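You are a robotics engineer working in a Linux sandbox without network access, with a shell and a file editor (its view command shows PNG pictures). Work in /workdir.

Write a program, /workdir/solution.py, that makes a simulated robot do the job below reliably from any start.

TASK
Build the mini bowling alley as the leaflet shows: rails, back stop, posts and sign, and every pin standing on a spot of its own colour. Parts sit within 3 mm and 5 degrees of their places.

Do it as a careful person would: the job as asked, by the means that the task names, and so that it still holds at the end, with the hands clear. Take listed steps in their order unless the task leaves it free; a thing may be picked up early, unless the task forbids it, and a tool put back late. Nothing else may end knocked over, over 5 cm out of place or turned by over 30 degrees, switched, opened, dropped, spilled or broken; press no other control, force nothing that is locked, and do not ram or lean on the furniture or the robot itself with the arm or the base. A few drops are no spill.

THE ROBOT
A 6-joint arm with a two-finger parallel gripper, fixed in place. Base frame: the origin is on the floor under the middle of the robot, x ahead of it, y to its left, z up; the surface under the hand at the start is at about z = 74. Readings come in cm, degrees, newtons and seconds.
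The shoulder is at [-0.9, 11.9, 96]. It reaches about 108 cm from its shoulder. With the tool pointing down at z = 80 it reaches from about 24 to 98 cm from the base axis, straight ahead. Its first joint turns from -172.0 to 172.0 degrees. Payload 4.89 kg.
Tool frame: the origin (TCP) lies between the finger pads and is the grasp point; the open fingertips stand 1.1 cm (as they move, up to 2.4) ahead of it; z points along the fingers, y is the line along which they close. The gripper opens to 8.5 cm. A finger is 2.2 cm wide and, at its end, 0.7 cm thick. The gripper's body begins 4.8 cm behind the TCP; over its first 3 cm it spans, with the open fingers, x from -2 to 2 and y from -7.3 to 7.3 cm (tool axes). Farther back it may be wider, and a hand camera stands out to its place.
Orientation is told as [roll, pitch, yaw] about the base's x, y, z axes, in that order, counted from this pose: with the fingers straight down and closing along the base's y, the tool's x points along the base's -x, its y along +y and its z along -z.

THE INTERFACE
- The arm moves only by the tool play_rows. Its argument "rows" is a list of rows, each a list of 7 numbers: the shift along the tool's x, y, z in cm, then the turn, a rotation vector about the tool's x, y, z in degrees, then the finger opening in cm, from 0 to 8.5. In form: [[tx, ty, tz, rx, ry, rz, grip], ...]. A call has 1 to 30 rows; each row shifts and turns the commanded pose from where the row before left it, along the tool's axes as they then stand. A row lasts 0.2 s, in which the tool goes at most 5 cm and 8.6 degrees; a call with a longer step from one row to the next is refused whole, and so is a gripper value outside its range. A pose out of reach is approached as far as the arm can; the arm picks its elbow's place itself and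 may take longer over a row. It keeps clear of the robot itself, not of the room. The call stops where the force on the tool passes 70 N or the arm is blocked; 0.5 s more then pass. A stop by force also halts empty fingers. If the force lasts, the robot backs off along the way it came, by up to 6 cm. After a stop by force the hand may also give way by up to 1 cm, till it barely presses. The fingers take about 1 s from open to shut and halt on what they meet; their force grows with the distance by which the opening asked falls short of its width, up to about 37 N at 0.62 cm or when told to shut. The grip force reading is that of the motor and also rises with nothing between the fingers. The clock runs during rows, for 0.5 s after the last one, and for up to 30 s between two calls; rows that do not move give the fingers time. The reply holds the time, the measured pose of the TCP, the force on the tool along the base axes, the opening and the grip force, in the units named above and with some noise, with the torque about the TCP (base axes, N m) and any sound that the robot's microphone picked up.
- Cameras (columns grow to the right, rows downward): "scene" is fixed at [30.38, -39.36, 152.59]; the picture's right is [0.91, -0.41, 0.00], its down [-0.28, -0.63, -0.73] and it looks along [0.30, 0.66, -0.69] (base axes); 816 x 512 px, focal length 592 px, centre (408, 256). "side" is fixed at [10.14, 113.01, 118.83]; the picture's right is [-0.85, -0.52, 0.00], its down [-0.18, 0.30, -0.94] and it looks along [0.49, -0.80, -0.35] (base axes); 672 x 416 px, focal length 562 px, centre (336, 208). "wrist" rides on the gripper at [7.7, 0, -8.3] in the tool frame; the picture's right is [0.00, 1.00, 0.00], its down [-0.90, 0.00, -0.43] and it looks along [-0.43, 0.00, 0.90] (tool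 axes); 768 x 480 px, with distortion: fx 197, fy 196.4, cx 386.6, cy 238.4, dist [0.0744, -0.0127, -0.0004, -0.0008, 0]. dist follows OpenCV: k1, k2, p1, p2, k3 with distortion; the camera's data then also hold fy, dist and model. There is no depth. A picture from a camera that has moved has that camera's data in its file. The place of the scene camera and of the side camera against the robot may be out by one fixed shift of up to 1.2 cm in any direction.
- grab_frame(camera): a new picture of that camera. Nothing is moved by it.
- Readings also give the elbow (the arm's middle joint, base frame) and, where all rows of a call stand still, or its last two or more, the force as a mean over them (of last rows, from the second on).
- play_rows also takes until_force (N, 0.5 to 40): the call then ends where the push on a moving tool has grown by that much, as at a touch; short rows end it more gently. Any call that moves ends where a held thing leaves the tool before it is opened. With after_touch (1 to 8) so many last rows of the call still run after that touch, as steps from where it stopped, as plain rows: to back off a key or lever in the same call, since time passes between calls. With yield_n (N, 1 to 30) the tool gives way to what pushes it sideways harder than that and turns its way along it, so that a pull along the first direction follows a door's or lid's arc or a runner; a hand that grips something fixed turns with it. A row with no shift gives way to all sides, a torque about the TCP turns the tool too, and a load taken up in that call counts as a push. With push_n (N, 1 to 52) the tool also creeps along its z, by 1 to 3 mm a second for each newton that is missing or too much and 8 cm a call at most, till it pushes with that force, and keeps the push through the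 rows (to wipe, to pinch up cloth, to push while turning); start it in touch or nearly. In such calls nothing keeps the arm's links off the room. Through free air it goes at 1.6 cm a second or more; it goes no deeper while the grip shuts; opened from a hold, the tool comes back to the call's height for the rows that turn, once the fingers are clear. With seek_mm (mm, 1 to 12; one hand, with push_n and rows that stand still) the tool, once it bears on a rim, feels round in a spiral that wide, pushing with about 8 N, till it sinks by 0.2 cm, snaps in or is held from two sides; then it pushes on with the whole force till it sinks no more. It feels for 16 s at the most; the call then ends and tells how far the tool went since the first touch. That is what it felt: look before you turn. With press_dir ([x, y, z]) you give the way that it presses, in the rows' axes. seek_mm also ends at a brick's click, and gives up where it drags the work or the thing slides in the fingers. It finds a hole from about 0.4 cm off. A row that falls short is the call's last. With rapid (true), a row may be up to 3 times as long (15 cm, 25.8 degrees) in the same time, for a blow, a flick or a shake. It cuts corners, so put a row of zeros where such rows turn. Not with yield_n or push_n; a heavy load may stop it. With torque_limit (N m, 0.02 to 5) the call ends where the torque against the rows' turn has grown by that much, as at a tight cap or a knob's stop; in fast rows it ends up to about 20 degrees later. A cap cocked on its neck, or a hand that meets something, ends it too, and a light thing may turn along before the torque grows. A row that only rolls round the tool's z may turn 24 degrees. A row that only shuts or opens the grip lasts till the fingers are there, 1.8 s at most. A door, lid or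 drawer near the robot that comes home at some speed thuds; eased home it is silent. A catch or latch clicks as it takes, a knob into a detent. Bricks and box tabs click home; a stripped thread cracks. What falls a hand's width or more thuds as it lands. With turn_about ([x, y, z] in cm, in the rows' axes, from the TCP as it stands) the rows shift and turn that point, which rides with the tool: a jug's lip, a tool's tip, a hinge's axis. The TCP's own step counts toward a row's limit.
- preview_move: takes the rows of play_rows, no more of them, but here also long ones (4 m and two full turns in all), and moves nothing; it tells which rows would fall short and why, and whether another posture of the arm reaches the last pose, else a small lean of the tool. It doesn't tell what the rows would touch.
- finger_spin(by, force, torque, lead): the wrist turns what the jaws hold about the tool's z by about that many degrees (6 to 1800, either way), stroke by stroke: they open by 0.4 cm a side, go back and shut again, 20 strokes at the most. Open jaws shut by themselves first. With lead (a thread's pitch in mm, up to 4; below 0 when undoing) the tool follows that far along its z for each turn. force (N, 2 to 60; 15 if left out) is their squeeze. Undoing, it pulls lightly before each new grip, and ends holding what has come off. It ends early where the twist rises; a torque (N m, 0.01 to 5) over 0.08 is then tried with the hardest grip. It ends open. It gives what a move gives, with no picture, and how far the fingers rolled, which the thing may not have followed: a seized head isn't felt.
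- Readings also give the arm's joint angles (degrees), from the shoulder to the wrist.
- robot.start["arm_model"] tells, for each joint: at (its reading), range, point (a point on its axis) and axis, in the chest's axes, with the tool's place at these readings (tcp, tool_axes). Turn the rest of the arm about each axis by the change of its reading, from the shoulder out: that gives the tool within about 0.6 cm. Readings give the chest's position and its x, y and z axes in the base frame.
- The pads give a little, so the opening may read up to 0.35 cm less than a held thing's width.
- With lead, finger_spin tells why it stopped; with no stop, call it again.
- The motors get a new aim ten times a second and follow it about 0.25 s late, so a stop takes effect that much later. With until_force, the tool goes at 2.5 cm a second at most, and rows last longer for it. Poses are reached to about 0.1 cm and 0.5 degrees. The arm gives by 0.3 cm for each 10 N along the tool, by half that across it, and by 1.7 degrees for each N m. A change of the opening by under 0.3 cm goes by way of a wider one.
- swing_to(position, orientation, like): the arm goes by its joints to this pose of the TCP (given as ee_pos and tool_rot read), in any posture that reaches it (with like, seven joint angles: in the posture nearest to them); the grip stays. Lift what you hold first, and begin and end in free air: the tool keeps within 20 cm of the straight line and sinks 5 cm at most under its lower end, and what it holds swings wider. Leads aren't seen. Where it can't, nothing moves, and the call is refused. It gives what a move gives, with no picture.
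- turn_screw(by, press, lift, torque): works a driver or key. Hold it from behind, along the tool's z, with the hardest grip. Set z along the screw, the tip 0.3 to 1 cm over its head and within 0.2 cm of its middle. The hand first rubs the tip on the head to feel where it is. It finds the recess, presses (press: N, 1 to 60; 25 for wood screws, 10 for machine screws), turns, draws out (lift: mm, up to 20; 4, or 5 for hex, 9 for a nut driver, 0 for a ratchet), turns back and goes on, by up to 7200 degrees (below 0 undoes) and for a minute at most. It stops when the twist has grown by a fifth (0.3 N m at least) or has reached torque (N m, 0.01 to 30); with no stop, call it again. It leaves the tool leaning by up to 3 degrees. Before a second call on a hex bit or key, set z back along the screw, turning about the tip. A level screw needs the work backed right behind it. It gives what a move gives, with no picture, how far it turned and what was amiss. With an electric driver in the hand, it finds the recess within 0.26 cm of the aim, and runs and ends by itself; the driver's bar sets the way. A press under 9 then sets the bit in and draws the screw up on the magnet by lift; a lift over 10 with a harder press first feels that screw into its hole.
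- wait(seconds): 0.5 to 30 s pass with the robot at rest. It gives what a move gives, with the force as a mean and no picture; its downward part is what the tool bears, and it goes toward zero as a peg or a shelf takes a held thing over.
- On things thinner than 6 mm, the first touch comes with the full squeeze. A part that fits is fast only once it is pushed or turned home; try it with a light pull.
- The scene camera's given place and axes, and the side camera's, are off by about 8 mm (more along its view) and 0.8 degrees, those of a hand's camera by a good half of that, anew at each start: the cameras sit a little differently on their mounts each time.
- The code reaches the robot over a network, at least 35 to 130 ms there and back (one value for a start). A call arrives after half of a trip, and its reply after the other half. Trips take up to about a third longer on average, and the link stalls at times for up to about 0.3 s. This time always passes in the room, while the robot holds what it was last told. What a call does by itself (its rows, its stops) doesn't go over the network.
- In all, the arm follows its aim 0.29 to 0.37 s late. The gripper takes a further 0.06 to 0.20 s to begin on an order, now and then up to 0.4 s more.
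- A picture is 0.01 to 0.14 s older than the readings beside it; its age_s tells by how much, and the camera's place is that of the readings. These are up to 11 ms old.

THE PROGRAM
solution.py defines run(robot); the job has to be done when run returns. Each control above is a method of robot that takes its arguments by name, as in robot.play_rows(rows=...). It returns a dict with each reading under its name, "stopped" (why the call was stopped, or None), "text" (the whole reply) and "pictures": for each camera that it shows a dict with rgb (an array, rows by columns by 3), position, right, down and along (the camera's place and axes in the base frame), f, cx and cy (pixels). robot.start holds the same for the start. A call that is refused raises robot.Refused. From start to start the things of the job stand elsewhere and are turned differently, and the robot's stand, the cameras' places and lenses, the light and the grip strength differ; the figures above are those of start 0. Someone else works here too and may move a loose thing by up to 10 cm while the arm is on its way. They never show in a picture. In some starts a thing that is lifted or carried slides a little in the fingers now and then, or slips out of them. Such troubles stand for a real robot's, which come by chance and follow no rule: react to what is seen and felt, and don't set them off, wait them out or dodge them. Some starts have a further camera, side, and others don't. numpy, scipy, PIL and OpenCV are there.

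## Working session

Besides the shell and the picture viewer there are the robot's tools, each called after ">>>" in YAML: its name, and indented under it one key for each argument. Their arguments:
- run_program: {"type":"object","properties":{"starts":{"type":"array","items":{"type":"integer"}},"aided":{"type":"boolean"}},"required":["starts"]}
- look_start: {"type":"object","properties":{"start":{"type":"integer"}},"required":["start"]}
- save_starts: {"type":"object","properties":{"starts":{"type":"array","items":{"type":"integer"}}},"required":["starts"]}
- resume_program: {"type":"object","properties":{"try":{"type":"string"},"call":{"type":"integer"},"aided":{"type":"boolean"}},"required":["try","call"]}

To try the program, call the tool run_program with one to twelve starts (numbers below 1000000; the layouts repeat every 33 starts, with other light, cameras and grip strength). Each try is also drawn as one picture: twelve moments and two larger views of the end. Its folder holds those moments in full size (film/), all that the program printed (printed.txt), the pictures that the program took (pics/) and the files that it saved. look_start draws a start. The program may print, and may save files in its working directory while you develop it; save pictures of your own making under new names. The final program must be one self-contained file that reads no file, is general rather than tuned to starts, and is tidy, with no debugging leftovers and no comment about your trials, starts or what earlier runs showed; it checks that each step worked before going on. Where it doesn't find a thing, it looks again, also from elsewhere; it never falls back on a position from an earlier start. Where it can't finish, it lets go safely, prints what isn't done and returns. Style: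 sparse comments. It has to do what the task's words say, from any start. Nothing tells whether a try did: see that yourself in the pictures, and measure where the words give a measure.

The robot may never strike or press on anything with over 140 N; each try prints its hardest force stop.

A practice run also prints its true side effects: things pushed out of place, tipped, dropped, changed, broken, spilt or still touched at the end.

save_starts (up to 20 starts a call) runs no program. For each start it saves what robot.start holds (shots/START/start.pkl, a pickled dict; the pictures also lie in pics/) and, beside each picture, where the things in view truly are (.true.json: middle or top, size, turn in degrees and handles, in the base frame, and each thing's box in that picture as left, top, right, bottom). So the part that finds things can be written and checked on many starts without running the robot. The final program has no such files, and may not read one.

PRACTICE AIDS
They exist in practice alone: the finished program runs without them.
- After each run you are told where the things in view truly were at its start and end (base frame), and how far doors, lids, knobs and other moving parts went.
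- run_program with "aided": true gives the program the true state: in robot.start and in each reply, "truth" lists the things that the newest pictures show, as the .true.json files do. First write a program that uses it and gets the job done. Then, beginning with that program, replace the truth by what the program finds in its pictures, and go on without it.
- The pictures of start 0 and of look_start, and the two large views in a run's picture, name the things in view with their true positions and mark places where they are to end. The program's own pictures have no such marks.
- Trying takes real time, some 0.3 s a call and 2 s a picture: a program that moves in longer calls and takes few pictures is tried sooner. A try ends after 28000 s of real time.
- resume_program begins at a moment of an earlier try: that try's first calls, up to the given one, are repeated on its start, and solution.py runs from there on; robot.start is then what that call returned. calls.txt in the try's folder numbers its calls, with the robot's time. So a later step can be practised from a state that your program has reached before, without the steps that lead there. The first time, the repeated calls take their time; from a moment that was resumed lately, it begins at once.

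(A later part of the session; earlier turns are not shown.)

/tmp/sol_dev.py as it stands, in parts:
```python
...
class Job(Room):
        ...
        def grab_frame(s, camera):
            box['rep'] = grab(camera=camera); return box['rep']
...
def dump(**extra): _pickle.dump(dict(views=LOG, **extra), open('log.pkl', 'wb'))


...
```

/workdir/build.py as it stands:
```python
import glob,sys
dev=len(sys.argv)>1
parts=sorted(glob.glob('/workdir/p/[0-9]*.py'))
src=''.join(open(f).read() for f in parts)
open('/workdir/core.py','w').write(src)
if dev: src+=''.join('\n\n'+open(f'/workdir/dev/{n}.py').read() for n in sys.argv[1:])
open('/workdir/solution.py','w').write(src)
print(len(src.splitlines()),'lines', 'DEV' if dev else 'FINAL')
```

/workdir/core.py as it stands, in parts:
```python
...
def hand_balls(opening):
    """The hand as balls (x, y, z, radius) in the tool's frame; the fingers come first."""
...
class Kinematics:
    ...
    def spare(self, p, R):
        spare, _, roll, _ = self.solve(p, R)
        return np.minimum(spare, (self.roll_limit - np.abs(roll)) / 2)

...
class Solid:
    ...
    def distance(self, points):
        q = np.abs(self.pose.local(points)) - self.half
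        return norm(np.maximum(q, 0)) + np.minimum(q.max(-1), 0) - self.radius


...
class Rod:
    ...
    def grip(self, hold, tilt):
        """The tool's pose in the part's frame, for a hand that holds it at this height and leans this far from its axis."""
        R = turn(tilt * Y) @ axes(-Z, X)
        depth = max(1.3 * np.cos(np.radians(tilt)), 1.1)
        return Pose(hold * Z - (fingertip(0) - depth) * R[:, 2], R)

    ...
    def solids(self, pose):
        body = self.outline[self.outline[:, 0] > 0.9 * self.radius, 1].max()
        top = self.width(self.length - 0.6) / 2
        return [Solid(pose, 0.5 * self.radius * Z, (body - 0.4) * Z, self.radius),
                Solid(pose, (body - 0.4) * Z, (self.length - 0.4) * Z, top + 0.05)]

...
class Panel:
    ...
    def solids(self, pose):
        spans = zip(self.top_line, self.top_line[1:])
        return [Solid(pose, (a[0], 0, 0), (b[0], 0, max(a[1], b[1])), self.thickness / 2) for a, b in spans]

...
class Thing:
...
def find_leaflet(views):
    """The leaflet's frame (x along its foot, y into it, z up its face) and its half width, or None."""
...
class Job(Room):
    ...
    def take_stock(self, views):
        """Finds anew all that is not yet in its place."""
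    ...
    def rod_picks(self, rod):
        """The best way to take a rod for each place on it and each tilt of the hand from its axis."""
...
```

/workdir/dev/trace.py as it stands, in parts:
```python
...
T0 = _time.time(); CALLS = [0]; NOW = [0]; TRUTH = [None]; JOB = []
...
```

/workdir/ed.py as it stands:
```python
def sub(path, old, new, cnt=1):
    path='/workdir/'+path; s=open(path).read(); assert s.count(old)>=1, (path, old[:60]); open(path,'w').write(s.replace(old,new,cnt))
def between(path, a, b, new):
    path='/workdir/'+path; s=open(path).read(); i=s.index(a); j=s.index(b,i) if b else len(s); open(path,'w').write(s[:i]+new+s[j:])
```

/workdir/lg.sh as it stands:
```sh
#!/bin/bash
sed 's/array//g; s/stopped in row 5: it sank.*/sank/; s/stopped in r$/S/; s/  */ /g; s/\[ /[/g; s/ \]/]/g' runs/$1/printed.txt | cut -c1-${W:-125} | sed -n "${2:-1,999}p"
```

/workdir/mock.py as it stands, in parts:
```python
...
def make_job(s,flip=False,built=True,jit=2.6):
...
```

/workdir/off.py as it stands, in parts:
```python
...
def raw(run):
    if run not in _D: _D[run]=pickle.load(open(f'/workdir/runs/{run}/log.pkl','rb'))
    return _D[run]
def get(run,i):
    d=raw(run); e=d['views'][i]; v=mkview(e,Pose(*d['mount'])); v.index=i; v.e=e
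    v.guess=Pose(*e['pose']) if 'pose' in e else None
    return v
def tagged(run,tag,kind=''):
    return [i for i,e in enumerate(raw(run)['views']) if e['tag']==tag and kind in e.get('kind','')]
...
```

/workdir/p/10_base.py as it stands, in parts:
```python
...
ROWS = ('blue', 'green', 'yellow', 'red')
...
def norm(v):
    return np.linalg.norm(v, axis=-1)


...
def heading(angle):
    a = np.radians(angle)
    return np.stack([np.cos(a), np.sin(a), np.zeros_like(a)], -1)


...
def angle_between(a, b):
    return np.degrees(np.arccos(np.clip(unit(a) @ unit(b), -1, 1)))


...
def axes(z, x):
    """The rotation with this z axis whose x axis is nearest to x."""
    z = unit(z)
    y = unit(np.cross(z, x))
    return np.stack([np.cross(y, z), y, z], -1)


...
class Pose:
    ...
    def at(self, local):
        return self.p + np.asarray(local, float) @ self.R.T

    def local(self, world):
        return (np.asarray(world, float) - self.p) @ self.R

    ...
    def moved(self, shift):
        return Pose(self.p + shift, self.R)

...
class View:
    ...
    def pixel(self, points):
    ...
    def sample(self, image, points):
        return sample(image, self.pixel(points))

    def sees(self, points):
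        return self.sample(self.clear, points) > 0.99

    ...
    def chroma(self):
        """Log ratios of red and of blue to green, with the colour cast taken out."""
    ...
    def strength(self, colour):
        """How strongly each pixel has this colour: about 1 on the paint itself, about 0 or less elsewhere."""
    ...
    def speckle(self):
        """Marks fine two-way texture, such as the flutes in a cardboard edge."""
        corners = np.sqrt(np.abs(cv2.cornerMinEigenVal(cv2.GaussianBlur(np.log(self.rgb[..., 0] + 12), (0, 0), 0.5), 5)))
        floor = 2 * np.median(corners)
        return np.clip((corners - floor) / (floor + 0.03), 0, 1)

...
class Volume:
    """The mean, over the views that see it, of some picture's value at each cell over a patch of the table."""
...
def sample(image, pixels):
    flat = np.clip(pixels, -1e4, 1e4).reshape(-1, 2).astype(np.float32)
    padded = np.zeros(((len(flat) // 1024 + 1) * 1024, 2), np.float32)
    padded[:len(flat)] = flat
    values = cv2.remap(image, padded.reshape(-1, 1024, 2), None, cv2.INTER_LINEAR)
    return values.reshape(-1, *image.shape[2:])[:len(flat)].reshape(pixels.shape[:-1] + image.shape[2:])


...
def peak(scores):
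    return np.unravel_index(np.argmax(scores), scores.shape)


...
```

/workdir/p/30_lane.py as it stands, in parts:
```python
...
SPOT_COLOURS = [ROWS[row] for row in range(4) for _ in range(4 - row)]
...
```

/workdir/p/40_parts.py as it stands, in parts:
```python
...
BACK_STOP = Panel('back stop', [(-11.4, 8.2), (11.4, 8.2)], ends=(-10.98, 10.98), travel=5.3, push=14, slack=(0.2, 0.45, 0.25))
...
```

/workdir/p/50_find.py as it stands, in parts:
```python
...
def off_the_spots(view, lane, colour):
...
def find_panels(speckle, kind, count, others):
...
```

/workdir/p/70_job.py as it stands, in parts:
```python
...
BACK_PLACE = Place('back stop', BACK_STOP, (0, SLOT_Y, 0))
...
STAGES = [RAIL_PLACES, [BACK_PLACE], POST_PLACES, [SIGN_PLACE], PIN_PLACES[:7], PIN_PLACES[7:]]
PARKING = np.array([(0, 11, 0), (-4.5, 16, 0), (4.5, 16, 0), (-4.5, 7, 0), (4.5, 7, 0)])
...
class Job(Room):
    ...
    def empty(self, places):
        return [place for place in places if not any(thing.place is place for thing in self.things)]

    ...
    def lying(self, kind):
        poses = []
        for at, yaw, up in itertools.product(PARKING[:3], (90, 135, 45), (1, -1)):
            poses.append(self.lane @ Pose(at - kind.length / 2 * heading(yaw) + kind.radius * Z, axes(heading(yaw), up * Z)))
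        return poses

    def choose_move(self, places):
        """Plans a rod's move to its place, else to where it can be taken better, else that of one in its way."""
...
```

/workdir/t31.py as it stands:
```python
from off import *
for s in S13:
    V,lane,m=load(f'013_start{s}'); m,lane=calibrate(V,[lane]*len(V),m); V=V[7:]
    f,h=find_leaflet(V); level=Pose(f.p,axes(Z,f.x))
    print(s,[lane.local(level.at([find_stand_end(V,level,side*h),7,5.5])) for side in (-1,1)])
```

```bash
cd /workdir && cat > t28.py <<'EOF'
from mock import *
for s,c,jit in ((15,'b',0),(24,'y',0),(25,'g',-2.3)):
    j=make_job(s,jit=jit); rod=max([t for t in j.things if not t.upright and t.kind.name[0]==c],key=lambda t:norm(t.middle-j.kin.base))
    j.things=[t for t in j.things if t.place or t is rod]
    print(s)
    for p in j.rod_picks(rod):
        if p.room<-1.5: continue
        b=hand_balls(p.opening); pts=np.concatenate([p.tool.moved(p.back*t).at(b[:,:3]) for t in (0,.12,.3,.6,1)]); r=np.tile(b[:,3],5)
        sol=j.fixtures+rod.kind.solids(rod.pose); g=np.array([x.distance(pts)-r for x in sol]); g[4:,np.tile(np.arange(len(b))<22,5)]=9
        k,i=peak(-g); print('  hold',p.hold,'tilt %.0f'%angle_between(p.grip.z,-Z),'camside %.1f'%p.tool.x[2],'room %.1f open %.1f'%(p.room,p.opening),'solid',k,'ball',b[i%len(b)],'t',i//len(b),'gap %.1f'%g[k,i],'spare %.1f'%j.kin.spare(p.tool.p,p.tool.R))
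EOF
python t28.py
```

```text
15
  hold 1.6 tilt 90 camside 0.0 room -1.0 open 3.5 solid 1 ball [-0.6  -3.65 -2.31  1.15] t 0 gap -0.7 spare 3.3
  hold 1.6 tilt 90 camside -0.0 room -1.0 open 3.5 solid 1 ball [ 0.6   3.65 -2.31  1.15] t 0 gap -0.7 spare 3.3
  hold 1.6 tilt 115 camside -0.4 room -0.3 open 3.5 solid 1 ball [-0.6  -3.65 -2.31  1.15] t 0 gap 0.0 spare 8.3
  hold 1.6 tilt 115 camside 0.4 room -0.3 open 3.5 solid 1 ball [ 0.6   3.65 -2.31  1.15] t 0 gap 0.0 spare 8.3
  hold 1.6 tilt 130 camside -0.6 room 0.4 open 4.7 solid 1 ball [-0.6  -4.25 -2.47  1.15] t 0 gap 0.4 spare 9.9
  hold 1.6 tilt 130 camside 0.6 room 0.4 open 4.7 solid 1 ball [ 0.6   4.25 -2.47  1.15] t 0 gap 0.4 spare 9.9
  hold 1.6 tilt 138 camside -0.7 room -0.1 open 4.7 solid 1 ball [-0.6  -2.9   1.03  0.55] t 0 gap 0.8 spare 9.3
  hold 1.6 tilt 138 camside 0.7 room 0.8 open 4.7 solid 1 ball [0.6  2.9  1.03 0.55] t 0 gap 0.8 spare 9.3
24
  hold 7.9 tilt 130 camside -0.6 room 0.5 open 3.6 solid 1 ball [ 0.5  -5.25 -6.    1.5 ] t 0 gap 0.5 spare 2.1
  hold 7.9 tilt 130 camside 0.6 room 0.5 open 3.6 solid 1 ball [-0.5   5.25 -6.    1.5 ] t 0 gap 0.5 spare 2.1
  hold 7.9 tilt 138 camside -0.7 room -0.1 open 3.6 solid 1 ball [ 0.5  -5.25 -6.    1.5 ] t 0 gap -0.0 spare 2.8
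  hold 7.9 tilt 138 camside 0.7 room -0.0 open 3.6 solid 1 ball [-0.5   5.25 -6.    1.5 ] t 0 gap -0.0 spare 2.8
  hold 1.6 tilt 115 camside -0.4 room 1.0 open 4.7 solid 1 ball [-0.6  -4.25 -2.47  1.15] t 0 gap 1.0 spare 4.0
  hold 1.6 tilt 115 camside 0.4 room 1.0 open 4.7 solid 1 ball [-0.6   4.25 -2.47  1.15] t 0 gap 1.0 spare 4.0
  hold 1.6 tilt 130 camside -0.6 room 1.0 open 4.7 solid 1 ball [-0.6  -4.25 -2.47  1.15] t 0 gap 1.0 spare 6.8
  hold 1.6 tilt 130 camside 0.6 room 1.0 open 4.7 solid 1 ball [ 0.6   4.25 -2.47  1.15] t 0 gap 1.0 spare 6.8
  hold 1.6 tilt 138 camside -0.7 room -0.1 open 4.7 solid 1 ball [-0.6  -4.25 -2.47  1.15] t 0 gap 1.0 spare 7.5
  hold 1.6 tilt 138 camside 0.7 room 1.0 open 4.7 solid 1 ball [ 0.6   4.25 -2.47  1.15] t 0 gap 1.0 spare 7.5
25
  hold 1.6 tilt 115 camside -0.4 room 0.1 open 3.5 solid 1 ball [-0.6  -3.65 -2.31  1.15] t 0 gap 0.4 spare 0.5
  hold 1.6 tilt 115 camside 0.4 room 0.1 open 3.5 solid 1 ball [ 0.6   3.65 -2.31  1.15] t 0 gap 0.4 spare 0.5
  hold 1.6 tilt 130 camside -0.6 room 0.2 open 3.5 solid 1 ball [-0.6  -3.65 -2.31  1.15] t 0 gap 0.5 spare 3.5
  hold 1.6 tilt 130 camside 0.6 room 0.2 open 3.5 solid 1 ball [ 0.6   3.65 -2.31  1.15] t 0 gap 0.5 spare 3.5
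  hold 1.6 tilt 138 camside -0.7 room -0.1 open 4.7 solid 1 ball [-0.6  -4.25 -2.47  1.15] t 0 gap 0.3 spare 4.3
  hold 1.6 tilt 138 camside 0.7 room 0.3 open 3.5 solid 1 ball [ 0.6   3.65 -2.31  1.15] t 0 gap 0.7 spare 4.3
```

```bash
cd /workdir && cat > e1.py <<'EOF'
from ed import sub as S, between as B
J='p/70_job.py'
B(J, '''    def lying(self, kind):''', '''    def choose_move(''', '''    def lying(self, kind):
        """Poses on the lane from which a lying rod can be stood up."""
        poses = []
        for at, yaw in itertools.product(PARKING[:3], (90, 135, 45)):
            foot = at - kind.length / 2 * heading(yaw) + kind.radius * Z
            both = [self.lane @ Pose(foot, axes(heading(yaw), up * Z)) for up in (1, -1)]
            if any(pick.room > 0.4 and pick.hold == kind.holds[0] and pick.grip.z[2] < -0.4
                   for pick in self.rod_picks(Thing(kind, both[0]))):
                poses += both
        return poses

''')
T='dev/trace.py'
S(T, "def say(*a): print('[%d c%d p%d]' % (_time.time() - T0, CALLS[0], len(LOG)), *a)", """_print = print
def say(*a):
    with open('trace.txt', 'a') as f: _print('[%d c%d p%d]' % (_time.time() - T0, CALLS[0], len(LOG)), *a, file=f)
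def print(*a): say('>>', *a); _print('[c%d]' % CALLS[0], *a)
def verdict(j, robot):
    T = {}
    for cam in ('scene', 'wrist'):
        for t in robot.grab_frame(camera=cam).get('truth') or []: T[t['name'], tuple(t['centre'])] = t
    if not T: return
    out = []
    for p in [p for st in STAGES for p in st]:
        key = {'post': 'post', 'rail': 'rail', 'back stop': 'back', 'sign': 'sign'}.get(p.kind.name, p.kind.name.split()[0])
        mid = p.pose.at({'post': 6.7, 'rail': 3.0, 'back': 4.1, 'sign': 2.75}.get(key, 4.2) * Z)
        c = [(norm(j.lane.local(t['centre']) - mid), t['tilt']) for t in T.values() if key in t['name']]
        out.append('%s%.2f%s' % (key[0], min(c)[0], '/%d' % min(c)[1] if min(c)[1] > 1 else '') if c else key[0] + '?')
    print('errors', ' '.join(out))""")
S(T, "except Abort as a: say('ABORT', a)", "except Abort as a: print('ABORT', a)")
S(T, "        if j.lane: dump(", "        if j.lane: verdict(j, robot); dump(")
S('lg.sh', 'printed.txt', 'trace.txt')
EOF
python e1.py && python build.py && OMP_NUM_THREADS=1 python mock.py 8 15 24 25 27 && python build.py log trace
```

```text
1736 lines FINAL
8  22s gL90>L(1.5) gL55(0.5) yL130>L(1.5) yL45(0.5)
8 flip 10s gL55(1.2) yL45(1.5)
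15  41s bLbody115>L(-0.4) bL45(0.5)
15 flip 42s bL90>L(-0.1) bL45(0.5)
24  13s yL130>L(0.5) yL45(0.5)
24 flip 8s yL45(1.5)
25  23s bL45(1.5) gLbody115>L(0.1) gL55(0.5)
25 flip 12s bL65>S(1.2) gL55(0.8)
27  18s bL90>L(1.5) bL55(0.5) yL90>L(1.5) yL55(0.5)
27 flip 15s bL90>L(1.3) bL55(0.5) yL45(1.5)
1847 lines DEV
```

>>> run_program:
  starts: [8,25,15,24,2,17,20,31]
  aided: true

```text
start 8: the simulator could not run this start; take another

start 25: the simulator could not run this start; take another

start 15: the program ran to its end; ended at 835 s after 391 calls; force stops 0; side effects: none; picture: runs/021_start15/film.png
truly, at the start (base frame, cm): side rail middle [71.8, 16.0, 78.2], turned -90.0 degrees; side rail middle [76.0, 16.0, 78.2], turned -90.0 degrees; back stop middle [65.0, -10.5, 79.3], turned 0.0 degrees; dowel post middle [60.0, -22.5, 81.6], turned -90.0 degrees; dowel post middle [66.0, -22.5, 81.6], turned -90.0 degrees; strike sign middle [54.2, -26.3, 77.6], turned -106.0 degrees; red bottle pin middle [55.2, 48.4, 79.1], turned 162.0 degrees; yellow bottle pin middle [73.2, 53.3, 79.1], turned -54.0 degrees; yellow bottle pin middle [47.2, 44.5, 79.1], turned -32.0 degrees; green bottle pin middle [63.5, 53.3, 79.1], turned -150.0 degrees; green bottle pin middle [37.5, 59.6, 78.2], turned -39.0 degrees; green bottle pin middle [82.2, 56.8, 78.2], turned 171.0 degrees; blue bottle pin middle [52.2, 42.7, 79.1], turned 93.0 degrees; blue bottle pin middle [49.2, 53.3, 79.1], turned -137.0 degrees; blue bottle pin middle [83.6, 45.0, 75.5], turned 63.0 degrees; blue bottle pin middle [59.2, 67.8, 78.2], turned 165.0 degrees
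truly, at the end (base frame, cm): side rail middle [47.6, 16.8, 78.4], turned -90.0 degrees; side rail middle [67.2, 16.9, 78.4], turned -90.0 degrees; back stop middle [57.4, -0.7, 80.4], turned 0.0 degrees; dowel post middle [50.4, -4.0, 83.0], turned -32.0 degrees; dowel post middle [64.4, -4.0, 83.0], turned -90.0 degrees; strike sign middle [57.4, -4.0, 88.5], turned 180.0 degrees; red bottle pin middle [57.2, 14.7, 80.5], turned 177.0 degrees; yellow bottle pin middle [55.0, 10.9, 80.5], turned -25.0 degrees; yellow bottle pin middle [59.5, 10.8, 80.5], turned -77.0 degrees; green bottle pin middle [57.3, 7.0, 80.5], turned 135.0 degrees; green bottle pin middle [53.0, 6.9, 80.5], turned -54.0 degrees; green bottle pin middle [61.9, 6.9, 80.5], turned 21.0 degrees; blue bottle pin middle [55.2, 3.1, 80.5], turned 78.0 degrees; blue bottle pin middle [50.5, 3.1, 80.5], turned -121.0 degrees; blue bottle pin middle [64.2, 3.2, 80.5], turned -49.0 degrees; blue bottle pin middle [59.7, 3.0, 80.5], turned 165.0 degrees
[c389] The bowling alley is built.
[c389] errors r0.09 r0.18 b0.08 p0.06 p0.06 s0.06 b0.11 b0.11 b0.16 b0.13 g0.20 g0.06 g0.14 y0.11 y0.16 r0.19

start 24: the simulator could not run this start; take another

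start 2: the program ran to its end; ended at 575 s after 347 calls; force stops 0; side effects: none; picture: runs/021_start2/film.png
truly, at the start (base frame, cm): side rail middle [71.8, 26.0, 78.2], turned -90.0 degrees; side rail middle [76.0, 26.0, 78.2], turned -90.0 degrees; back stop middle [65.0, -0.5, 79.3], turned 0.0 degrees; dowel post middle [60.0, -12.5, 81.6], turned -90.0 degrees; dowel post middle [66.0, -12.5, 81.6], turned -90.0 degrees; strike sign middle [53.6, -20.1, 75.3], turned 64.0 degrees; red bottle pin middle [61.1, 60.7, 79.1], turned 63.0 degrees; yellow bottle pin middle [84.9, 56.3, 78.2], turned -101.0 degrees; yellow bottle pin middle [39.1, 62.8, 78.2], turned 42.0 degrees; green bottle pin middle [50.3, 64.7, 79.1], turned -114.0 degrees; green bottle pin middle [47.5, 58.4, 79.1], turned 97.0 degrees; green bottle pin middle [71.0, 53.6, 79.1], turned -172.0 degrees; blue bottle pin middle [47.6, 51.4, 79.1], turned -28.0 degrees; blue bottle pin middle [54.9, 58.1, 79.1], turned 137.0 degrees; blue bottle pin middle [63.6, 54.0, 79.1], turned -68.0 degrees; blue bottle pin middle [73.0, 64.0, 79.1], turned -30.0 degrees
truly, at the end (base frame, cm): side rail middle [47.6, 26.8, 78.4], turned -90.0 degrees; side rail middle [67.2, 26.8, 78.4], turned -90.0 degrees; back stop middle [57.3, 9.3, 80.4], turned 0.0 degrees; dowel post middle [50.4, 6.0, 83.0], turned 60.0 degrees; dowel post middle [64.4, 6.1, 83.0], turned -90.0 degrees; strike sign middle [53.6, -20.1, 75.3], turned 64.0 degrees; red bottle pin middle [61.1, 60.7, 79.1], turned 63.0 degrees; yellow bottle pin middle [84.9, 56.3, 78.2], turned -101.0 degrees; yellow bottle pin middle [39.1, 62.8, 78.2], turned 42.0 degrees; green bottle pin middle [50.3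, 64.7, 79.1], turned -114.0 degrees; green bottle pin middle [47.5, 58.4, 79.1], turned 97.0 degrees; green bottle pin middle [71.0, 53.6, 79.1], turned -172.0 degrees; blue bottle pin middle [47.6, 51.4, 79.1], turned -28.0 degrees; blue bottle pin middle [54.9, 58.1, 79.1], turned 137.0 degrees; blue bottle pin middle [63.6, 54.0, 79.1], turned -68.0 degrees; blue bottle pin middle [73.0, 64.0, 79.1], turned -30.0 degrees
[c175] sign: it does not show where it was
[c231] sign: it does not show where it was
[c289] sign: it does not show where it was
[c345] sign: it does not show where it was
[c345] ABORT troubles
[c345] errors r0.09 r0.07 b0.11 p0.04 p0.10 s29.52/90 b38.43 b39.04 b40.15 b40.90 g40.85 g39.06 g37.72 y44.91 y43.54 r36.11

start 17: the simulator could not run this start; take another

start 20: the program did not end by itself; ended at 79 s after 61 calls; force stops 0; side effects: none; picture: runs/021_start20/film.png
truly, at the start (base frame, cm): side rail middle [76.8, 16.0, 78.2], turned -90.0 degrees; side rail middle [81.0, 16.0, 78.2], turned -90.0 degrees; back stop middle [70.0, -10.5, 79.3], turned 0.0 degrees; dowel post middle [65.0, -22.5, 81.6], turned -90.0 degrees; dowel post middle [71.0, -22.5, 81.6], turned -90.0 degrees; strike sign middle [58.2, -20.7, 77.6], turned -124.0 degrees; red bottle pin middle [57.0, 50.2, 79.1], turned -29.0 degrees; yellow bottle pin middle [70.5, 43.1, 79.1], turned 35.0 degrees; yellow bottle pin middle [60.6, 58.2, 79.1], turned 31.0 degrees; green bottle pin middle [59.5, 67.7, 78.2], turned -168.0 degrees; green bottle pin middle [88.2, 49.9, 75.5], turned 85.0 degrees; green bottle pin middle [90.9, 52.3, 78.2], turned 166.0 degrees; blue bottle pin middle [45.4, 48.4, 78.2], turned 8.0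 degrees; blue bottle pin middle [63.6, 52.5, 79.1], turned -95.0 degrees; blue bottle pin middle [54.9, 41.8, 79.1], turned -63.0 degrees; blue bottle pin middle [68.0, 69.4, 78.2], turned -129.0 degrees
truly, at the end (base frame, cm): side rail middle [76.8, 16.0, 78.2], turned -90.0 degrees; side rail middle [81.0, 16.0, 78.2], turned -90.0 degrees; back stop middle [70.0, -10.5, 79.3], turned 0.0 degrees; dowel post middle [65.0, -22.5, 81.6], turned -90.0 degrees; dowel post middle [71.0, -22.5, 81.6], turned -90.0 degrees; strike sign middle [58.2, -20.7, 77.6], turned -124.0 degrees; red bottle pin middle [57.0, 50.2, 79.1], turned -29.0 degrees; yellow bottle pin middle [70.5, 43.1, 79.1], turned 35.0 degrees; yellow bottle pin middle [60.6, 58.2, 79.1], turned 31.0 degrees; green bottle pin middle [59.5, 67.7, 78.2], turned -168.0 degrees; green bottle pin middle [88.2, 49.9, 75.5], turned 85.0 degrees; green bottle pin middle [90.9, 52.3, 78.2], turned 166.0 degrees; blue bottle pin middle [45.4, 48.4, 78.2], turned 8.0 degrees; blue bottle pin middle [63.6, 52.5, 79.1], turned -95.0 degrees; blue bottle pin middle [54.9, 41.8, 79.1], turned -63.0 degrees; blue bottle pin middle [68.0, 69.4, 78.2], turned -129.0 degrees

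start 31: the program ran to its end; ended at 870 s after 438 calls; force stops 0; side effects: none; picture: runs/021_start31/film.png
truly, at the start (base frame, cm): side rail middle [71.8, 16.0, 78.2], turned -90.0 degrees; side rail middle [76.0, 16.0, 78.2], turned -90.0 degrees; back stop middle [65.0, -10.5, 79.3], turned 0.0 degrees; dowel post middle [60.0, -22.5, 81.6], turned -90.0 degrees; dowel post middle [66.0, -22.5, 81.6], turned -90.0 degrees; strike sign middle [54.5, -15.2, 77.6], turned -165.0 degrees; red bottle pin middle [61.4, 44.3, 79.1], turned 134.0 degrees; yellow bottle pin middle [85.2, 45.4, 78.2], turned -159.0 degrees; yellow bottle pin middle [48.2, 57.7, 79.1], turned -133.0 degrees; green bottle pin middle [56.4, 62.9, 78.2], turned 34.0 degrees; green bottle pin middle [82.7, 51.2, 78.2], turned -143.0 degrees; green bottle pin middle [40.3, 40.3, 75.5], turned 90.0 degrees; blue bottle pin middle [46.7, 50.5, 79.1], turned -32.0 degrees; blue bottle pin middle [52.2, 52.2, 79.1], turned -36.0 degrees; blue bottle pin middle [77.8, 65.8, 75.5], turned 179.0 degrees; blue bottle pin middle [69.0, 57.9, 79.1], turned -85.0 degrees
truly, at the end (base frame, cm): side rail middle [47.6, 16.9, 78.4], turned -90.0 degrees; side rail middle [67.2, 16.8, 78.4], turned -90.0 degrees; back stop middle [57.4, -0.7, 80.4], turned 0.0 degrees; dowel post middle [50.4, -4.0, 83.0], turned 148.0 degrees; dowel post middle [64.5, -4.0, 83.0], turned -90.0 degrees; strike sign middle [57.4, -3.9, 88.5], turned -180.0 degrees; red bottle pin middle [57.4, 14.8, 80.5], turned 164.0 degrees; yellow bottle pin middle [59.5, 10.9, 80.5], turned 96.0 degrees; yellow bottle pin middle [55.1, 10.8, 80.5], turned -133.0 degrees; green bottle pin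 middle [52.8, 6.9, 80.5], turned 49.0 degrees; green bottle pin middle [57.3, 6.9, 80.5], turned -72.0 degrees; green bottle pin middle [61.9, 7.0, 80.5], turned 134.0 degrees; blue bottle pin middle [50.7, 3.1, 80.5], turned -32.0 degrees; blue bottle pin middle [55.1, 3.0, 80.5], turned -37.0 degrees; blue bottle pin middle [64.2, 3.2, 80.5], turned -21.0 degrees; blue bottle pin middle [59.7, 3.1, 80.5], turned -85.0 degrees
[c436] The bowling alley is built.
[c436] errors r0.18 r0.08 b0.07 p0.04 p0.11 s0.11 b0.07 b0.14 b0.07 b0.10 g0.16 g0.16 g0.05 y0.13 y0.16 r0.04
```

```bash
cd /workdir; ls runs/ | grep 021; ls -la runs/021_start20; cat runs/021_start20/printed.txt; cat runs/021_start20/trace.txt; tail -3 runs/021_start20/calls.txt; free -m; nproc; cat /sys/fs/cgroup/memory.max /sys/fs/cgroup/memory.peak /sys/fs/cgroup/memory.events 2>/dev/null; df -h /workdir | tail -1; du -sh runs
```

```text
021_start15
021_start17
021_start2
021_start20
021_start24
021_start25
021_start31
021_start8
total 1780
drwxr-xr-x  4 agent agent    4096 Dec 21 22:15 .
drwxr-xr-x 45 agent agent    4096 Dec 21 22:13 ..
-rw-r--r--  1 agent agent    1239 Jan  1  1970 calls.txt
drwxr-xr-x  2 agent agent    4096 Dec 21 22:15 film
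-rw-r--r--  1 agent agent 1706763 Jan  1  1970 film.png
drwxr-xr-x  2 agent agent    4096 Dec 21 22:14 pics
-rw-r--r--  1 agent agent       0 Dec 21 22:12 printed.txt
-rw-r--r--  1 agent agent   92346 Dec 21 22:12 solution.py
59 77.2 s grab_frame
60 78.7 s play_rows
61 78.8 s grab_frame
               total        used        free      shared  buff/cache   available
Mem:            3987         250        3838          13          44        3736
Swap:              0           0           0
2
/dev/vda        252G  5.3G   76G   7% /
3.7G	runscat: runs/021_start20/trace.txt: No such file or directory
```

```bash
cd /workdir && (dmesg 2>/dev/null | grep -i "oom\|killed" | tail -5); ls runs/021_start8 runs/021_start24; python build.py && cat > t32.py <<'EOF'
from mock import *
import resource
def rss(): return resource.getrusage(resource.RUSAGE_SELF).ru_maxrss//1024
j=make_job(8,built=False); j.things=[]; print('base',rss())
run='017_start8'; d=raw(run); d['views']=d['views'][:32]; print('log',rss())
V=[get(run,i) for i in tagged(run,'sweep')]; j.lane=Pose(*d['lane']); print(len(V),'views',rss())
t=time.time(); find_leaflet(V); print('leaflet',rss(),time.time()-t); t=time.time()
j.take_stock(V); print('stock',rss(),time.time()-t,len(j.things))
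EOF
python t32.py
```

```text
runs/021_start24:
pics
printed.txt
solution.py

runs/021_start8:
pics
printed.txt
solution.py
1736 lines FINAL
base 101
log 155
23 views 269
leaflet 363 3.883296251296997
stock 752 20.7080557346344 16
```

```bash
cd /workdir && cat > e1.py <<'EOF'
from ed import sub as S, between as B
P='p/10_base.py'
S(P, "self._chroma, self._paints = None, {}", "self._chroma = None")
B(P, '''    def strength(self, colour):''', '''    def speckle(self):''', '''    def paint(self, colour, points):
        return paint(self.sample(self.chroma, points), colour)

''')
S(P, '''class View:
''', '''def strength(chroma, colour):
    """How strongly each pixel has this colour: about 1 on the paint itself, about 0 or less elsewhere."""
    u, v = chroma[..., 0], chroma[..., 1]
    if colour == 'red':
        return u - np.abs(v)
    if colour == 'yellow':
        return -v - 1.6 * np.abs(u - 0.1)
    if colour == 'green':
        return 1.5 * np.minimum(-u, -v)
    if colour == 'blue':
        return 1.5 * np.minimum(-u, v)
    if colour == 'teal':
        return -u - 2 * np.abs(v)
    return 2.5 * np.minimum(u, -v) - 2.5 * np.maximum(np.abs(u + v) - 0.3, 0)


def paint(chroma, colour):
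    return np.clip((strength(chroma, colour) - 0.25) / 0.3, 0, 1)


def open_to(chroma, colour):
    """Where no paint of another colour may hide a thing of this colour."""
    return 1 - np.max([paint(chroma, other) for other in ROWS if other != colour], 0)


class View:
''')
S(P, '''        self.images = [(view, cv2.remap(np.dstack([value(view) * weight(view), weight(view)]), straight, None,
                                        cv2.INTER_LINEAR)) for view in views]
''', '''        self.images = [(view, cv2.remap(np.dstack([value(view) * trust, trust]), straight, None, cv2.INTER_LINEAR))
                       for view, trust in zip(views, map(weight, views))]
''')
P='p/30_lane.py'
S(P, '''    pixels = view.pixel(points)
    inner''', '''    chroma, clear = view.sample(view.chroma, points), view.sample(view.clear, points)
    inner''')
S(P, '''        paint = sample(view.paint(colour) * view.clear, pixels)
        maps[colour] = np.maximum(cv2.filter2D(paint, -1, inner / inner.sum()) - 1.5 * cv2.filter2D(paint, -1, outer / outer.sum()), 0)
''', '''        within, around = (cv2.filter2D(paint(chroma, colour) * clear, -1, mask / mask.sum()) for mask in (inner, outer))
        maps[colour] = np.maximum(within - 1.5 * around, 0)
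''')
S(P, '''    found = [(i, centre) for i, centre in found if centre is not None
             and view.sample(view.paint(SPOT_COLOURS[i]), centre) > 0.5]''', '''    found = [(i, centre) for i, centre in found if centre is not None and view.paint(SPOT_COLOURS[i], centre) > 0.5]''')
P='p/40_parts.py'
S(P, '''        paint = sample(view.paint(self.colour), pixels)
        rough = t[np.argmax(np.cumsum(paint - 0.5, 1), 1)]''', '''        painted = paint(sample(view.chroma, pixels), self.colour)
        rough = t[np.argmax(np.cumsum(painted - 0.5, 1), 1)]''')
S(P, "np.abs(paint - inner)", "np.abs(painted - inner)")
S(P, '''        free = view.sample(view.open_to(self.colour), points) > 0.7
        return np.mean(view.sample(view.paint(self.colour), points[free]) > 0.5)''', '''        free = view.sees(points) & (open_to(view.sample(view.chroma, points), self.colour) > 0.7)
        return np.mean(view.paint(self.colour, points[free]) > 0.5)''')
S(P, "view.sample(view.strength(self.colour), centre) > 0.12", "strength(view.sample(view.chroma, centre), self.colour) > 0.12")
P='p/50_find.py'
S(P, "weight = view.open_to(colour)", "weight = view.clear * open_to(view.chroma, colour)")
S(P, "    volume = Volume(views, lambda view: view.paint(kind.colour), frame, size, lambda view: off_the_spots(view, lane, kind.colour))", "    volume = Volume(views, lambda view: paint(view.chroma, kind.colour), frame, size,\n                    lambda view: off_the_spots(view, lane, kind.colour))")
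S(P, "view.paint('wood')", "paint(view.chroma, 'wood')")
S(P, "view.paint('teal')", "paint(view.chroma, 'teal')")
S(P, "np.median(view.sample(np.maximum(view.strength('wood'), 0), points), 1)", "np.median(np.maximum(strength(view.sample(view.chroma, points), 'wood'), 0), 1)")
S('p/70_job.py', '''            self.things += find_panels(speckle, BACK_STOP, len(self.empty([BACK_PLACE])), self.things)
''', '''            self.things += find_panels(speckle, BACK_STOP, len(self.empty([BACK_PLACE])), self.things)
            del speckle
''')
EOF
python e1.py && python build.py && python t32.py && python t10.py | cut -c1-150 && python t31.py | head -2 && rm -rf runs/0{04,05,06,07,08,09,10,11,12,14}_*/{pics,film} runs/0{18,19,20}_* && python build.py log trace
```

```text
1741 lines FINAL
base 101
log 155
23 views 269
leaflet 372 3.987178325653076
stock 454 19.17811346054077 16
2 10 b 0.06/0.1 b 0.03/0.1 b 0.05/0.1 b 0.09/0.1 g 0.04/0.1 g 0.04/0.1 g 0.07/-0.0 y 0.15/0.0 y 0.09/0.1 r 0.03/0.1 11.9s 3.5s [18.8  -0.4  -1.15] [14
4 10 b 0.09/0.1 b 0.09/0.1 b 0.05/0.2 b 0.02/0.1 g 0.03/0.1 gL 0.01/0.1 gL 0.05/0.0 y 0.00/0.1 y 0.07/0.1 r 0.11/0.1 12.9s 3.4s [18.8  -0.4  -1.16] [1
8 10 b 0.03/0.1 b 0.07/-0.0 b 0.02/0.1 b 0.07/-0.0 g 0.04/0.1 g 0.06/0.1 gL 0.06/0.1 y 0.03/0.1 yL 0.05/-0.0 r 0.06/0.1 9.6s 3.4s [18.8  -0.4  -1.11] 
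9 10 b 0.09/0.1 b 0.07/0.1 b 0.08/0.0 bL 0.04/0.0 g 0.07/0.1 g 0.04/0.0 g 0.06/0.0 y 0.06/0.1 yL 0.07/0.0 r 0.08/0.1 12.2s 3.3s [18.8  -0.4  -1.12] [1
13 10 b 0.10/0.1 b 0.13/0.0 b 0.09/0.1 b 0.10/0.1 g 0.05/0.0 g 0.20/-0.1 gL 0.06/-0.1 y 0.04/0.1 y 0.04/0.1 r 0.06/0.0 9.2s 3.2s [14.8  -0.4  -1.45] [
20 10 b 0.04/0.1 b 0.03/0.1 b 0.03/0.0 b 0.03/0.1 g 0.03/0.0 g 0.13/0.2 gL 0.08/-0.1 y 0.01/0.1 y 0.05/0.1 r 0.04/0.1 14.1s 3.8s [18.8  -0.4  -1.15] [
25 10 b 0.07/0.0 b 0.05/0.1 b 0.02/0.0 bL 0.06/0.1 g 0.03/0.1 g 0.01/0.1 gL 0.02/-0.1 y 0.04/0.1 y 0.06/0.1 r 0.07/0.1 11.0s 3.6s [18.8 -0.4 -1.1] [14
28 10 b 0.14/-0.2 b 0.09/0.1 b 0.09/0.1 b 0.06/0.1 g 0.10/-0.0 g 0.06/0.0 gL 0.08/-0.0 y 0.11/-0.1 y 0.05/0.1 r 0.02/0.1 10.5s 4.2s [14.4  -0.4  -1.06
2 [array([25.03, 26.14,  3.15]), array([ 25.33, -26.18,   3.15])]
4 [array([25.3 , 26.13,  3.14]), array([ 25.26, -26.22,   3.14])]
1852 lines DEV
```

>>> run_program:
  starts: [25,24,17,20]
  aided: true

```text
start 25: the program ran to its end; ended at 764 s after 440 calls; force stops 0; side effects: none; picture: runs/022_start25/film.png
truly, at the start (base frame, cm): side rail middle [81.8, 21.0, 78.2], turned -90.0 degrees; side rail middle [86.0, 21.0, 78.2], turned -90.0 degrees; back stop middle [75.0, -5.5, 79.3], turned 0.0 degrees; dowel post middle [70.0, -17.5, 81.6], turned -90.0 degrees; dowel post middle [76.0, -17.5, 81.6], turned -90.0 degrees; strike sign middle [65.8, -12.6, 77.6], turned 1.0 degrees; red bottle pin middle [70.4, 47.8, 79.1], turned 10.0 degrees; yellow bottle pin middle [73.3, 61.8, 79.1], turned -107.0 degrees; yellow bottle pin middle [67.7, 56.3, 79.1], turned -91.0 degrees; green bottle pin middle [66.4, 62.9, 79.1], turned -48.0 degrees; green bottle pin middle [92.9,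 52.3, 75.5], turned 88.0 degrees; green bottle pin middle [81.7, 62.9, 79.1], turned -177.0 degrees; blue bottle pin middle [58.3, 47.7, 79.1], turned -143.0 degrees; blue bottle pin middle [72.0, 54.3, 79.1], turned -90.0 degrees; blue bottle pin middle [65.3, 71.6, 78.2], turned -25.0 degrees; blue bottle pin middle [51.7, 57.8, 75.5], turned 90.0 degrees
truly, at the end (base frame, cm): side rail middle [57.4, 21.7, 78.4], turned -90.0 degrees; side rail middle [77.0, 21.7, 78.4], turned -90.0 degrees; back stop middle [67.3, 4.1, 80.4], turned 0.0 degrees; dowel post middle [74.5, 0.9, 83.0], turned -90.0 degrees; dowel post middle [60.4, 0.8, 83.0], turned 120.0 degrees; strike sign middle [67.5, 0.9, 88.5], turned 0.0 degrees; red bottle pin middle [67.3, 19.5, 80.5], turned 10.0 degrees; yellow bottle pin middle [65.1, 15.8, 80.5], turned -136.0 degrees; yellow bottle pin middle [69.6, 15.8, 80.5], turned -38.0 degrees; green bottle pin middle [62.8, 11.7, 80.5], turned -17.0 degrees; green bottle pin middle [71.8, 11.9, 80.5], turned -4.0 degrees; green bottle pin middle [67.4, 11.8, 80.5], turned 63.0 degrees; blue bottle pin middle [69.7, 7.9, 80.5], turned -127.0 degrees; blue bottle pin middle [60.6, 7.9, 80.5], turned -150.0 degrees; blue bottle pin middle [65.1, 8.0, 80.5], turned -146.0 degrees; blue bottle pin middle [74.2, 8.0, 80.5], turned 87.0 degrees
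[c438] The bowling alley is built.
[c438] errors r0.20/4 r0.14/3 b0.10 p0.03 p0.08 s0.10 b0.05 b0.05 b0.11 b0.07 g0.16 g0.08 g0.07 y0.05 y0.02 r0.17

start 24: the program ran to its end; ended at 651 s after 367 calls; force stops 0; side effects: none; picture: runs/022_start24/film.png
truly, at the start (base frame, cm): side rail middle [71.8, 26.0, 78.2], turned -90.0 degrees; side rail middle [76.0, 26.0, 78.2], turned -90.0 degrees; back stop middle [65.0, -0.5, 79.3], turned 0.0 degrees; dowel post middle [60.0, -12.5, 81.6], turned -90.0 degrees; dowel post middle [66.0, -12.5, 81.6], turned -90.0 degrees; strike sign middle [66.5, -6.5, 77.6], turned 0.0 degrees; red bottle pin middle [43.0, 74.1, 78.2], turned 108.0 degrees; yellow bottle pin middle [83.8, 58.6, 75.5], turned -90.0 degrees; yellow bottle pin middle [56.7, 66.2, 79.1], turned 8.0 degrees; green bottle pin middle [62.0, 65.5, 79.1], turned -90.0 degrees; green bottle pin middle [49.4, 62.9, 79.1], turned -134.0 degrees; green bottle pin middle [67.3, 76.0, 78.2], turned -169.0 degrees; blue bottle pin middle [48.6, 51.6, 79.1], turned 106.0 degrees; blue bottle pin middle [37.8, 58.7, 78.2], turned 123.0 degrees; blue bottle pin middle [61.1, 52.0, 79.1], turned 176.0 degrees; blue bottle pin middle [59.1, 57.9, 79.1], turned 39.0 degrees
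truly, at the end (base frame, cm): side rail middle [47.4, 27.0, 78.4], turned -90.0 degrees; side rail middle [67.1, 26.9, 78.4], turned -90.0 degrees; back stop middle [57.1, 9.3, 80.4], turned 0.0 degrees; dowel post middle [50.2, 6.1, 83.1], turned 152.0 degrees; dowel post middle [64.1, 6.1, 83.0], turned -90.0 degrees; strike sign middle [57.2, 6.0, 88.5], turned 0.0 degrees; red bottle pin middle [57.1, 24.8, 80.5], turned 108.0 degrees; yellow bottle pin middle [59.6, 20.9, 80.5], turned -160.0 degrees; yellow bottle pin middle [54.9, 21.0, 80.5], turned 38.0 degrees; green bottle pin middle [52.6, 16.8, 80.5], turned -76.0 degrees; green bottle pin middle [57.1, 17.0, 80.5], turned -120.0 degrees; green bottle pin middle [61.7, 17.0, 80.5], turned 71.0 degrees; blue bottle pin middle [55.1, 13.1, 80.5], turned 99.0 degrees; blue bottle pin middle [59.5, 13.2, 80.5], turned 123.0 degrees; blue bottle pin middle [63.9, 13.0, 80.5], turned 92.0 degrees; blue bottle pin middle [50.4, 13.2, 80.5], turned -66.0 degrees
[c365] The bowling alley is built.
[c365] errors r0.21 r0.19 b0.07 p0.12 p0.11 s0.05 b0.04 b0.18 b0.09 b0.13 g0.28 g0.10 g0.03 y0.07 y0.15 r0.12

start 17: the program ran to its end; ended at 729 s after 408 calls; force stops 0; side effects: none; picture: runs/022_start17/film.png
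truly, at the start (base frame, cm): side rail middle [71.8, 21.0, 78.2], turned -90.0 degrees; side rail middle [76.0, 21.0, 78.2], turned -90.0 degrees; back stop middle [65.0, -5.5, 79.3], turned 0.0 degrees; dowel post middle [60.0, -17.5, 81.6], turned -90.0 degrees; dowel post middle [66.0, -17.5, 81.6], turned -90.0 degrees; strike sign middle [62.0, -27.6, 76.7], turned -159.0 degrees; red bottle pin middle [62.0, 48.1, 79.1], turned -90.0 degrees; yellow bottle pin middle [47.6, 59.1, 79.1], turned 157.0 degrees; yellow bottle pin middle [56.7, 57.0, 79.1], turned -109.0 degrees; green bottle pin middle [59.8, 71.7, 78.2], turned 71.0 degrees; green bottle pin middle [93.2, 50.0, 78.2], turned 157.0 degrees; green bottle pin middle [67.6, 63.1, 79.1], turned -57.0 degrees; blue bottle pin middle [50.4, 50.1, 79.1], turned -80.0 degrees; blue bottle pin middle [51.2, 69.5, 75.5], turned 1.0 degrees; blue bottle pin middle [66.7, 68.9, 78.2], turned 119.0 degrees; blue bottle pin middle [62.6, 54.8, 79.1], turned 29.0 degrees
truly, at the end (base frame, cm): side rail middle [47.6, 21.8, 78.4], turned -90.0 degrees; side rail middle [67.2, 21.9, 78.4], turned -90.0 degrees; back stop middle [57.4, 4.3, 80.4], turned 0.0 degrees; dowel post middle [50.4, 1.0, 83.0], turned -30.0 degrees; dowel post middle [64.4, 1.1, 83.0], turned -90.0 degrees; strike sign middle [57.5, 1.0, 88.5], turned -180.0 degrees; red bottle pin middle [57.4, 19.7, 80.5], turned -90.0 degrees; yellow bottle pin middle [55.1, 15.8, 80.5], turned -173.0 degrees; yellow bottle pin middle [59.7, 15.9, 80.5], turned -109.0 degrees; green bottle pin middle [57.5, 11.9, 80.5], turned 86.0 degrees; green bottle pin middle [61.8, 12.1, 80.5], turned 38.0 degrees; green bottle pin middle [52.8, 11.9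, 80.5], turned -42.0 degrees; blue bottle pin middle [50.8, 8.0, 80.5], turned -65.0 degrees; blue bottle pin middle [64.1, 8.0, 80.5], turned -163.0 degrees; blue bottle pin middle [55.2, 8.0, 80.5], turned -1.0 degrees; blue bottle pin middle [59.6, 8.1, 80.5], turned 44.0 degrees
[c406] The bowling alley is built.
[c406] errors r0.09 r0.16 b0.05 p0.02 p0.10 s0.10 b0.19 b0.13 b0.06 b0.14 g0.15 g0.16 g0.13 y0.12 y0.06 r0.11

start 20: the program ran to its end; ended at 764 s after 434 calls; force stops 0; side effects: none; picture: runs/022_start20/film.png
truly, at the start (base frame, cm): side rail middle [76.8, 16.0, 78.2], turned -90.0 degrees; side rail middle [81.0, 16.0, 78.2], turned -90.0 degrees; back stop middle [70.0, -10.5, 79.3], turned 0.0 degrees; dowel post middle [65.0, -22.5, 81.6], turned -90.0 degrees; dowel post middle [71.0, -22.5, 81.6], turned -90.0 degrees; strike sign middle [58.2, -20.7, 77.6], turned -124.0 degrees; red bottle pin middle [57.0, 50.2, 79.1], turned -29.0 degrees; yellow bottle pin middle [70.5, 43.1, 79.1], turned 35.0 degrees; yellow bottle pin middle [60.6, 58.2, 79.1], turned 31.0 degrees; green bottle pin middle [59.5, 67.7, 78.2], turned -168.0 degrees; green bottle pin middle [88.2, 49.9, 75.5], turned 85.0 degrees; green bottle pin middle [90.9, 52.3, 78.2], turned 166.0 degrees; blue bottle pin middle [45.4, 48.4, 78.2], turned 8.0 degrees; blue bottle pin middle [63.6, 52.5, 79.1], turned -95.0 degrees; blue bottle pin middle [54.9, 41.8, 79.1], turned -63.0 degrees; blue bottle pin middle [68.0, 69.4, 78.2], turned -129.0 degrees
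truly, at the end (base frame, cm): side rail middle [52.4, 16.6, 78.4], turned -90.0 degrees; side rail middle [72.0, 16.4, 78.4], turned -90.0 degrees; back stop middle [62.1, -1.0, 80.4], turned -1.0 degrees; dowel post middle [69.0, -4.2, 83.0], turned -90.0 degrees; dowel post middle [55.0, -4.2, 83.0], turned 120.0 degrees; strike sign middle [62.0, -4.3, 88.5], turned 180.0 degrees; red bottle pin middle [62.3, 14.5, 80.5], turned -44.0 degrees; yellow bottle pin middle [64.4, 10.5, 80.5], turned 65.0 degrees; yellow bottle pin middle [59.8, 10.7, 80.5], turned 31.0 degrees; green bottle pin middle [57.7, 6.8, 80.5], turned -153.0 degrees; green bottle pin middle [66.6, 6.7, 80.5], turned -55.0 degrees; green bottle pin middle [62.1, 6.7, 80.5], turned 46.0 degrees; blue bottle pin middle [55.3, 2.9, 80.5], turned -97.0 degrees; blue bottle pin middle [64.4, 2.9, 80.5], turned 175.0 degrees; blue bottle pin middle [68.7, 2.8, 80.5], turned -154.0 degrees; blue bottle pin middle [60.0, 2.8, 80.5], turned -2.0 degrees
[c186] sign: a move was stopped: stopped in row 10: the held thing left the tool; the commanded pose is now the measured one
[c432] The bowling alley is built.
[c432] errors r0.09 r0.04 b0.05 p0.06 p0.12 s0.06 b0.05 b0.18 b0.09 b0.14 g0.09 g0.06 g0.03 y0.10 y0.13 r0.15
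```

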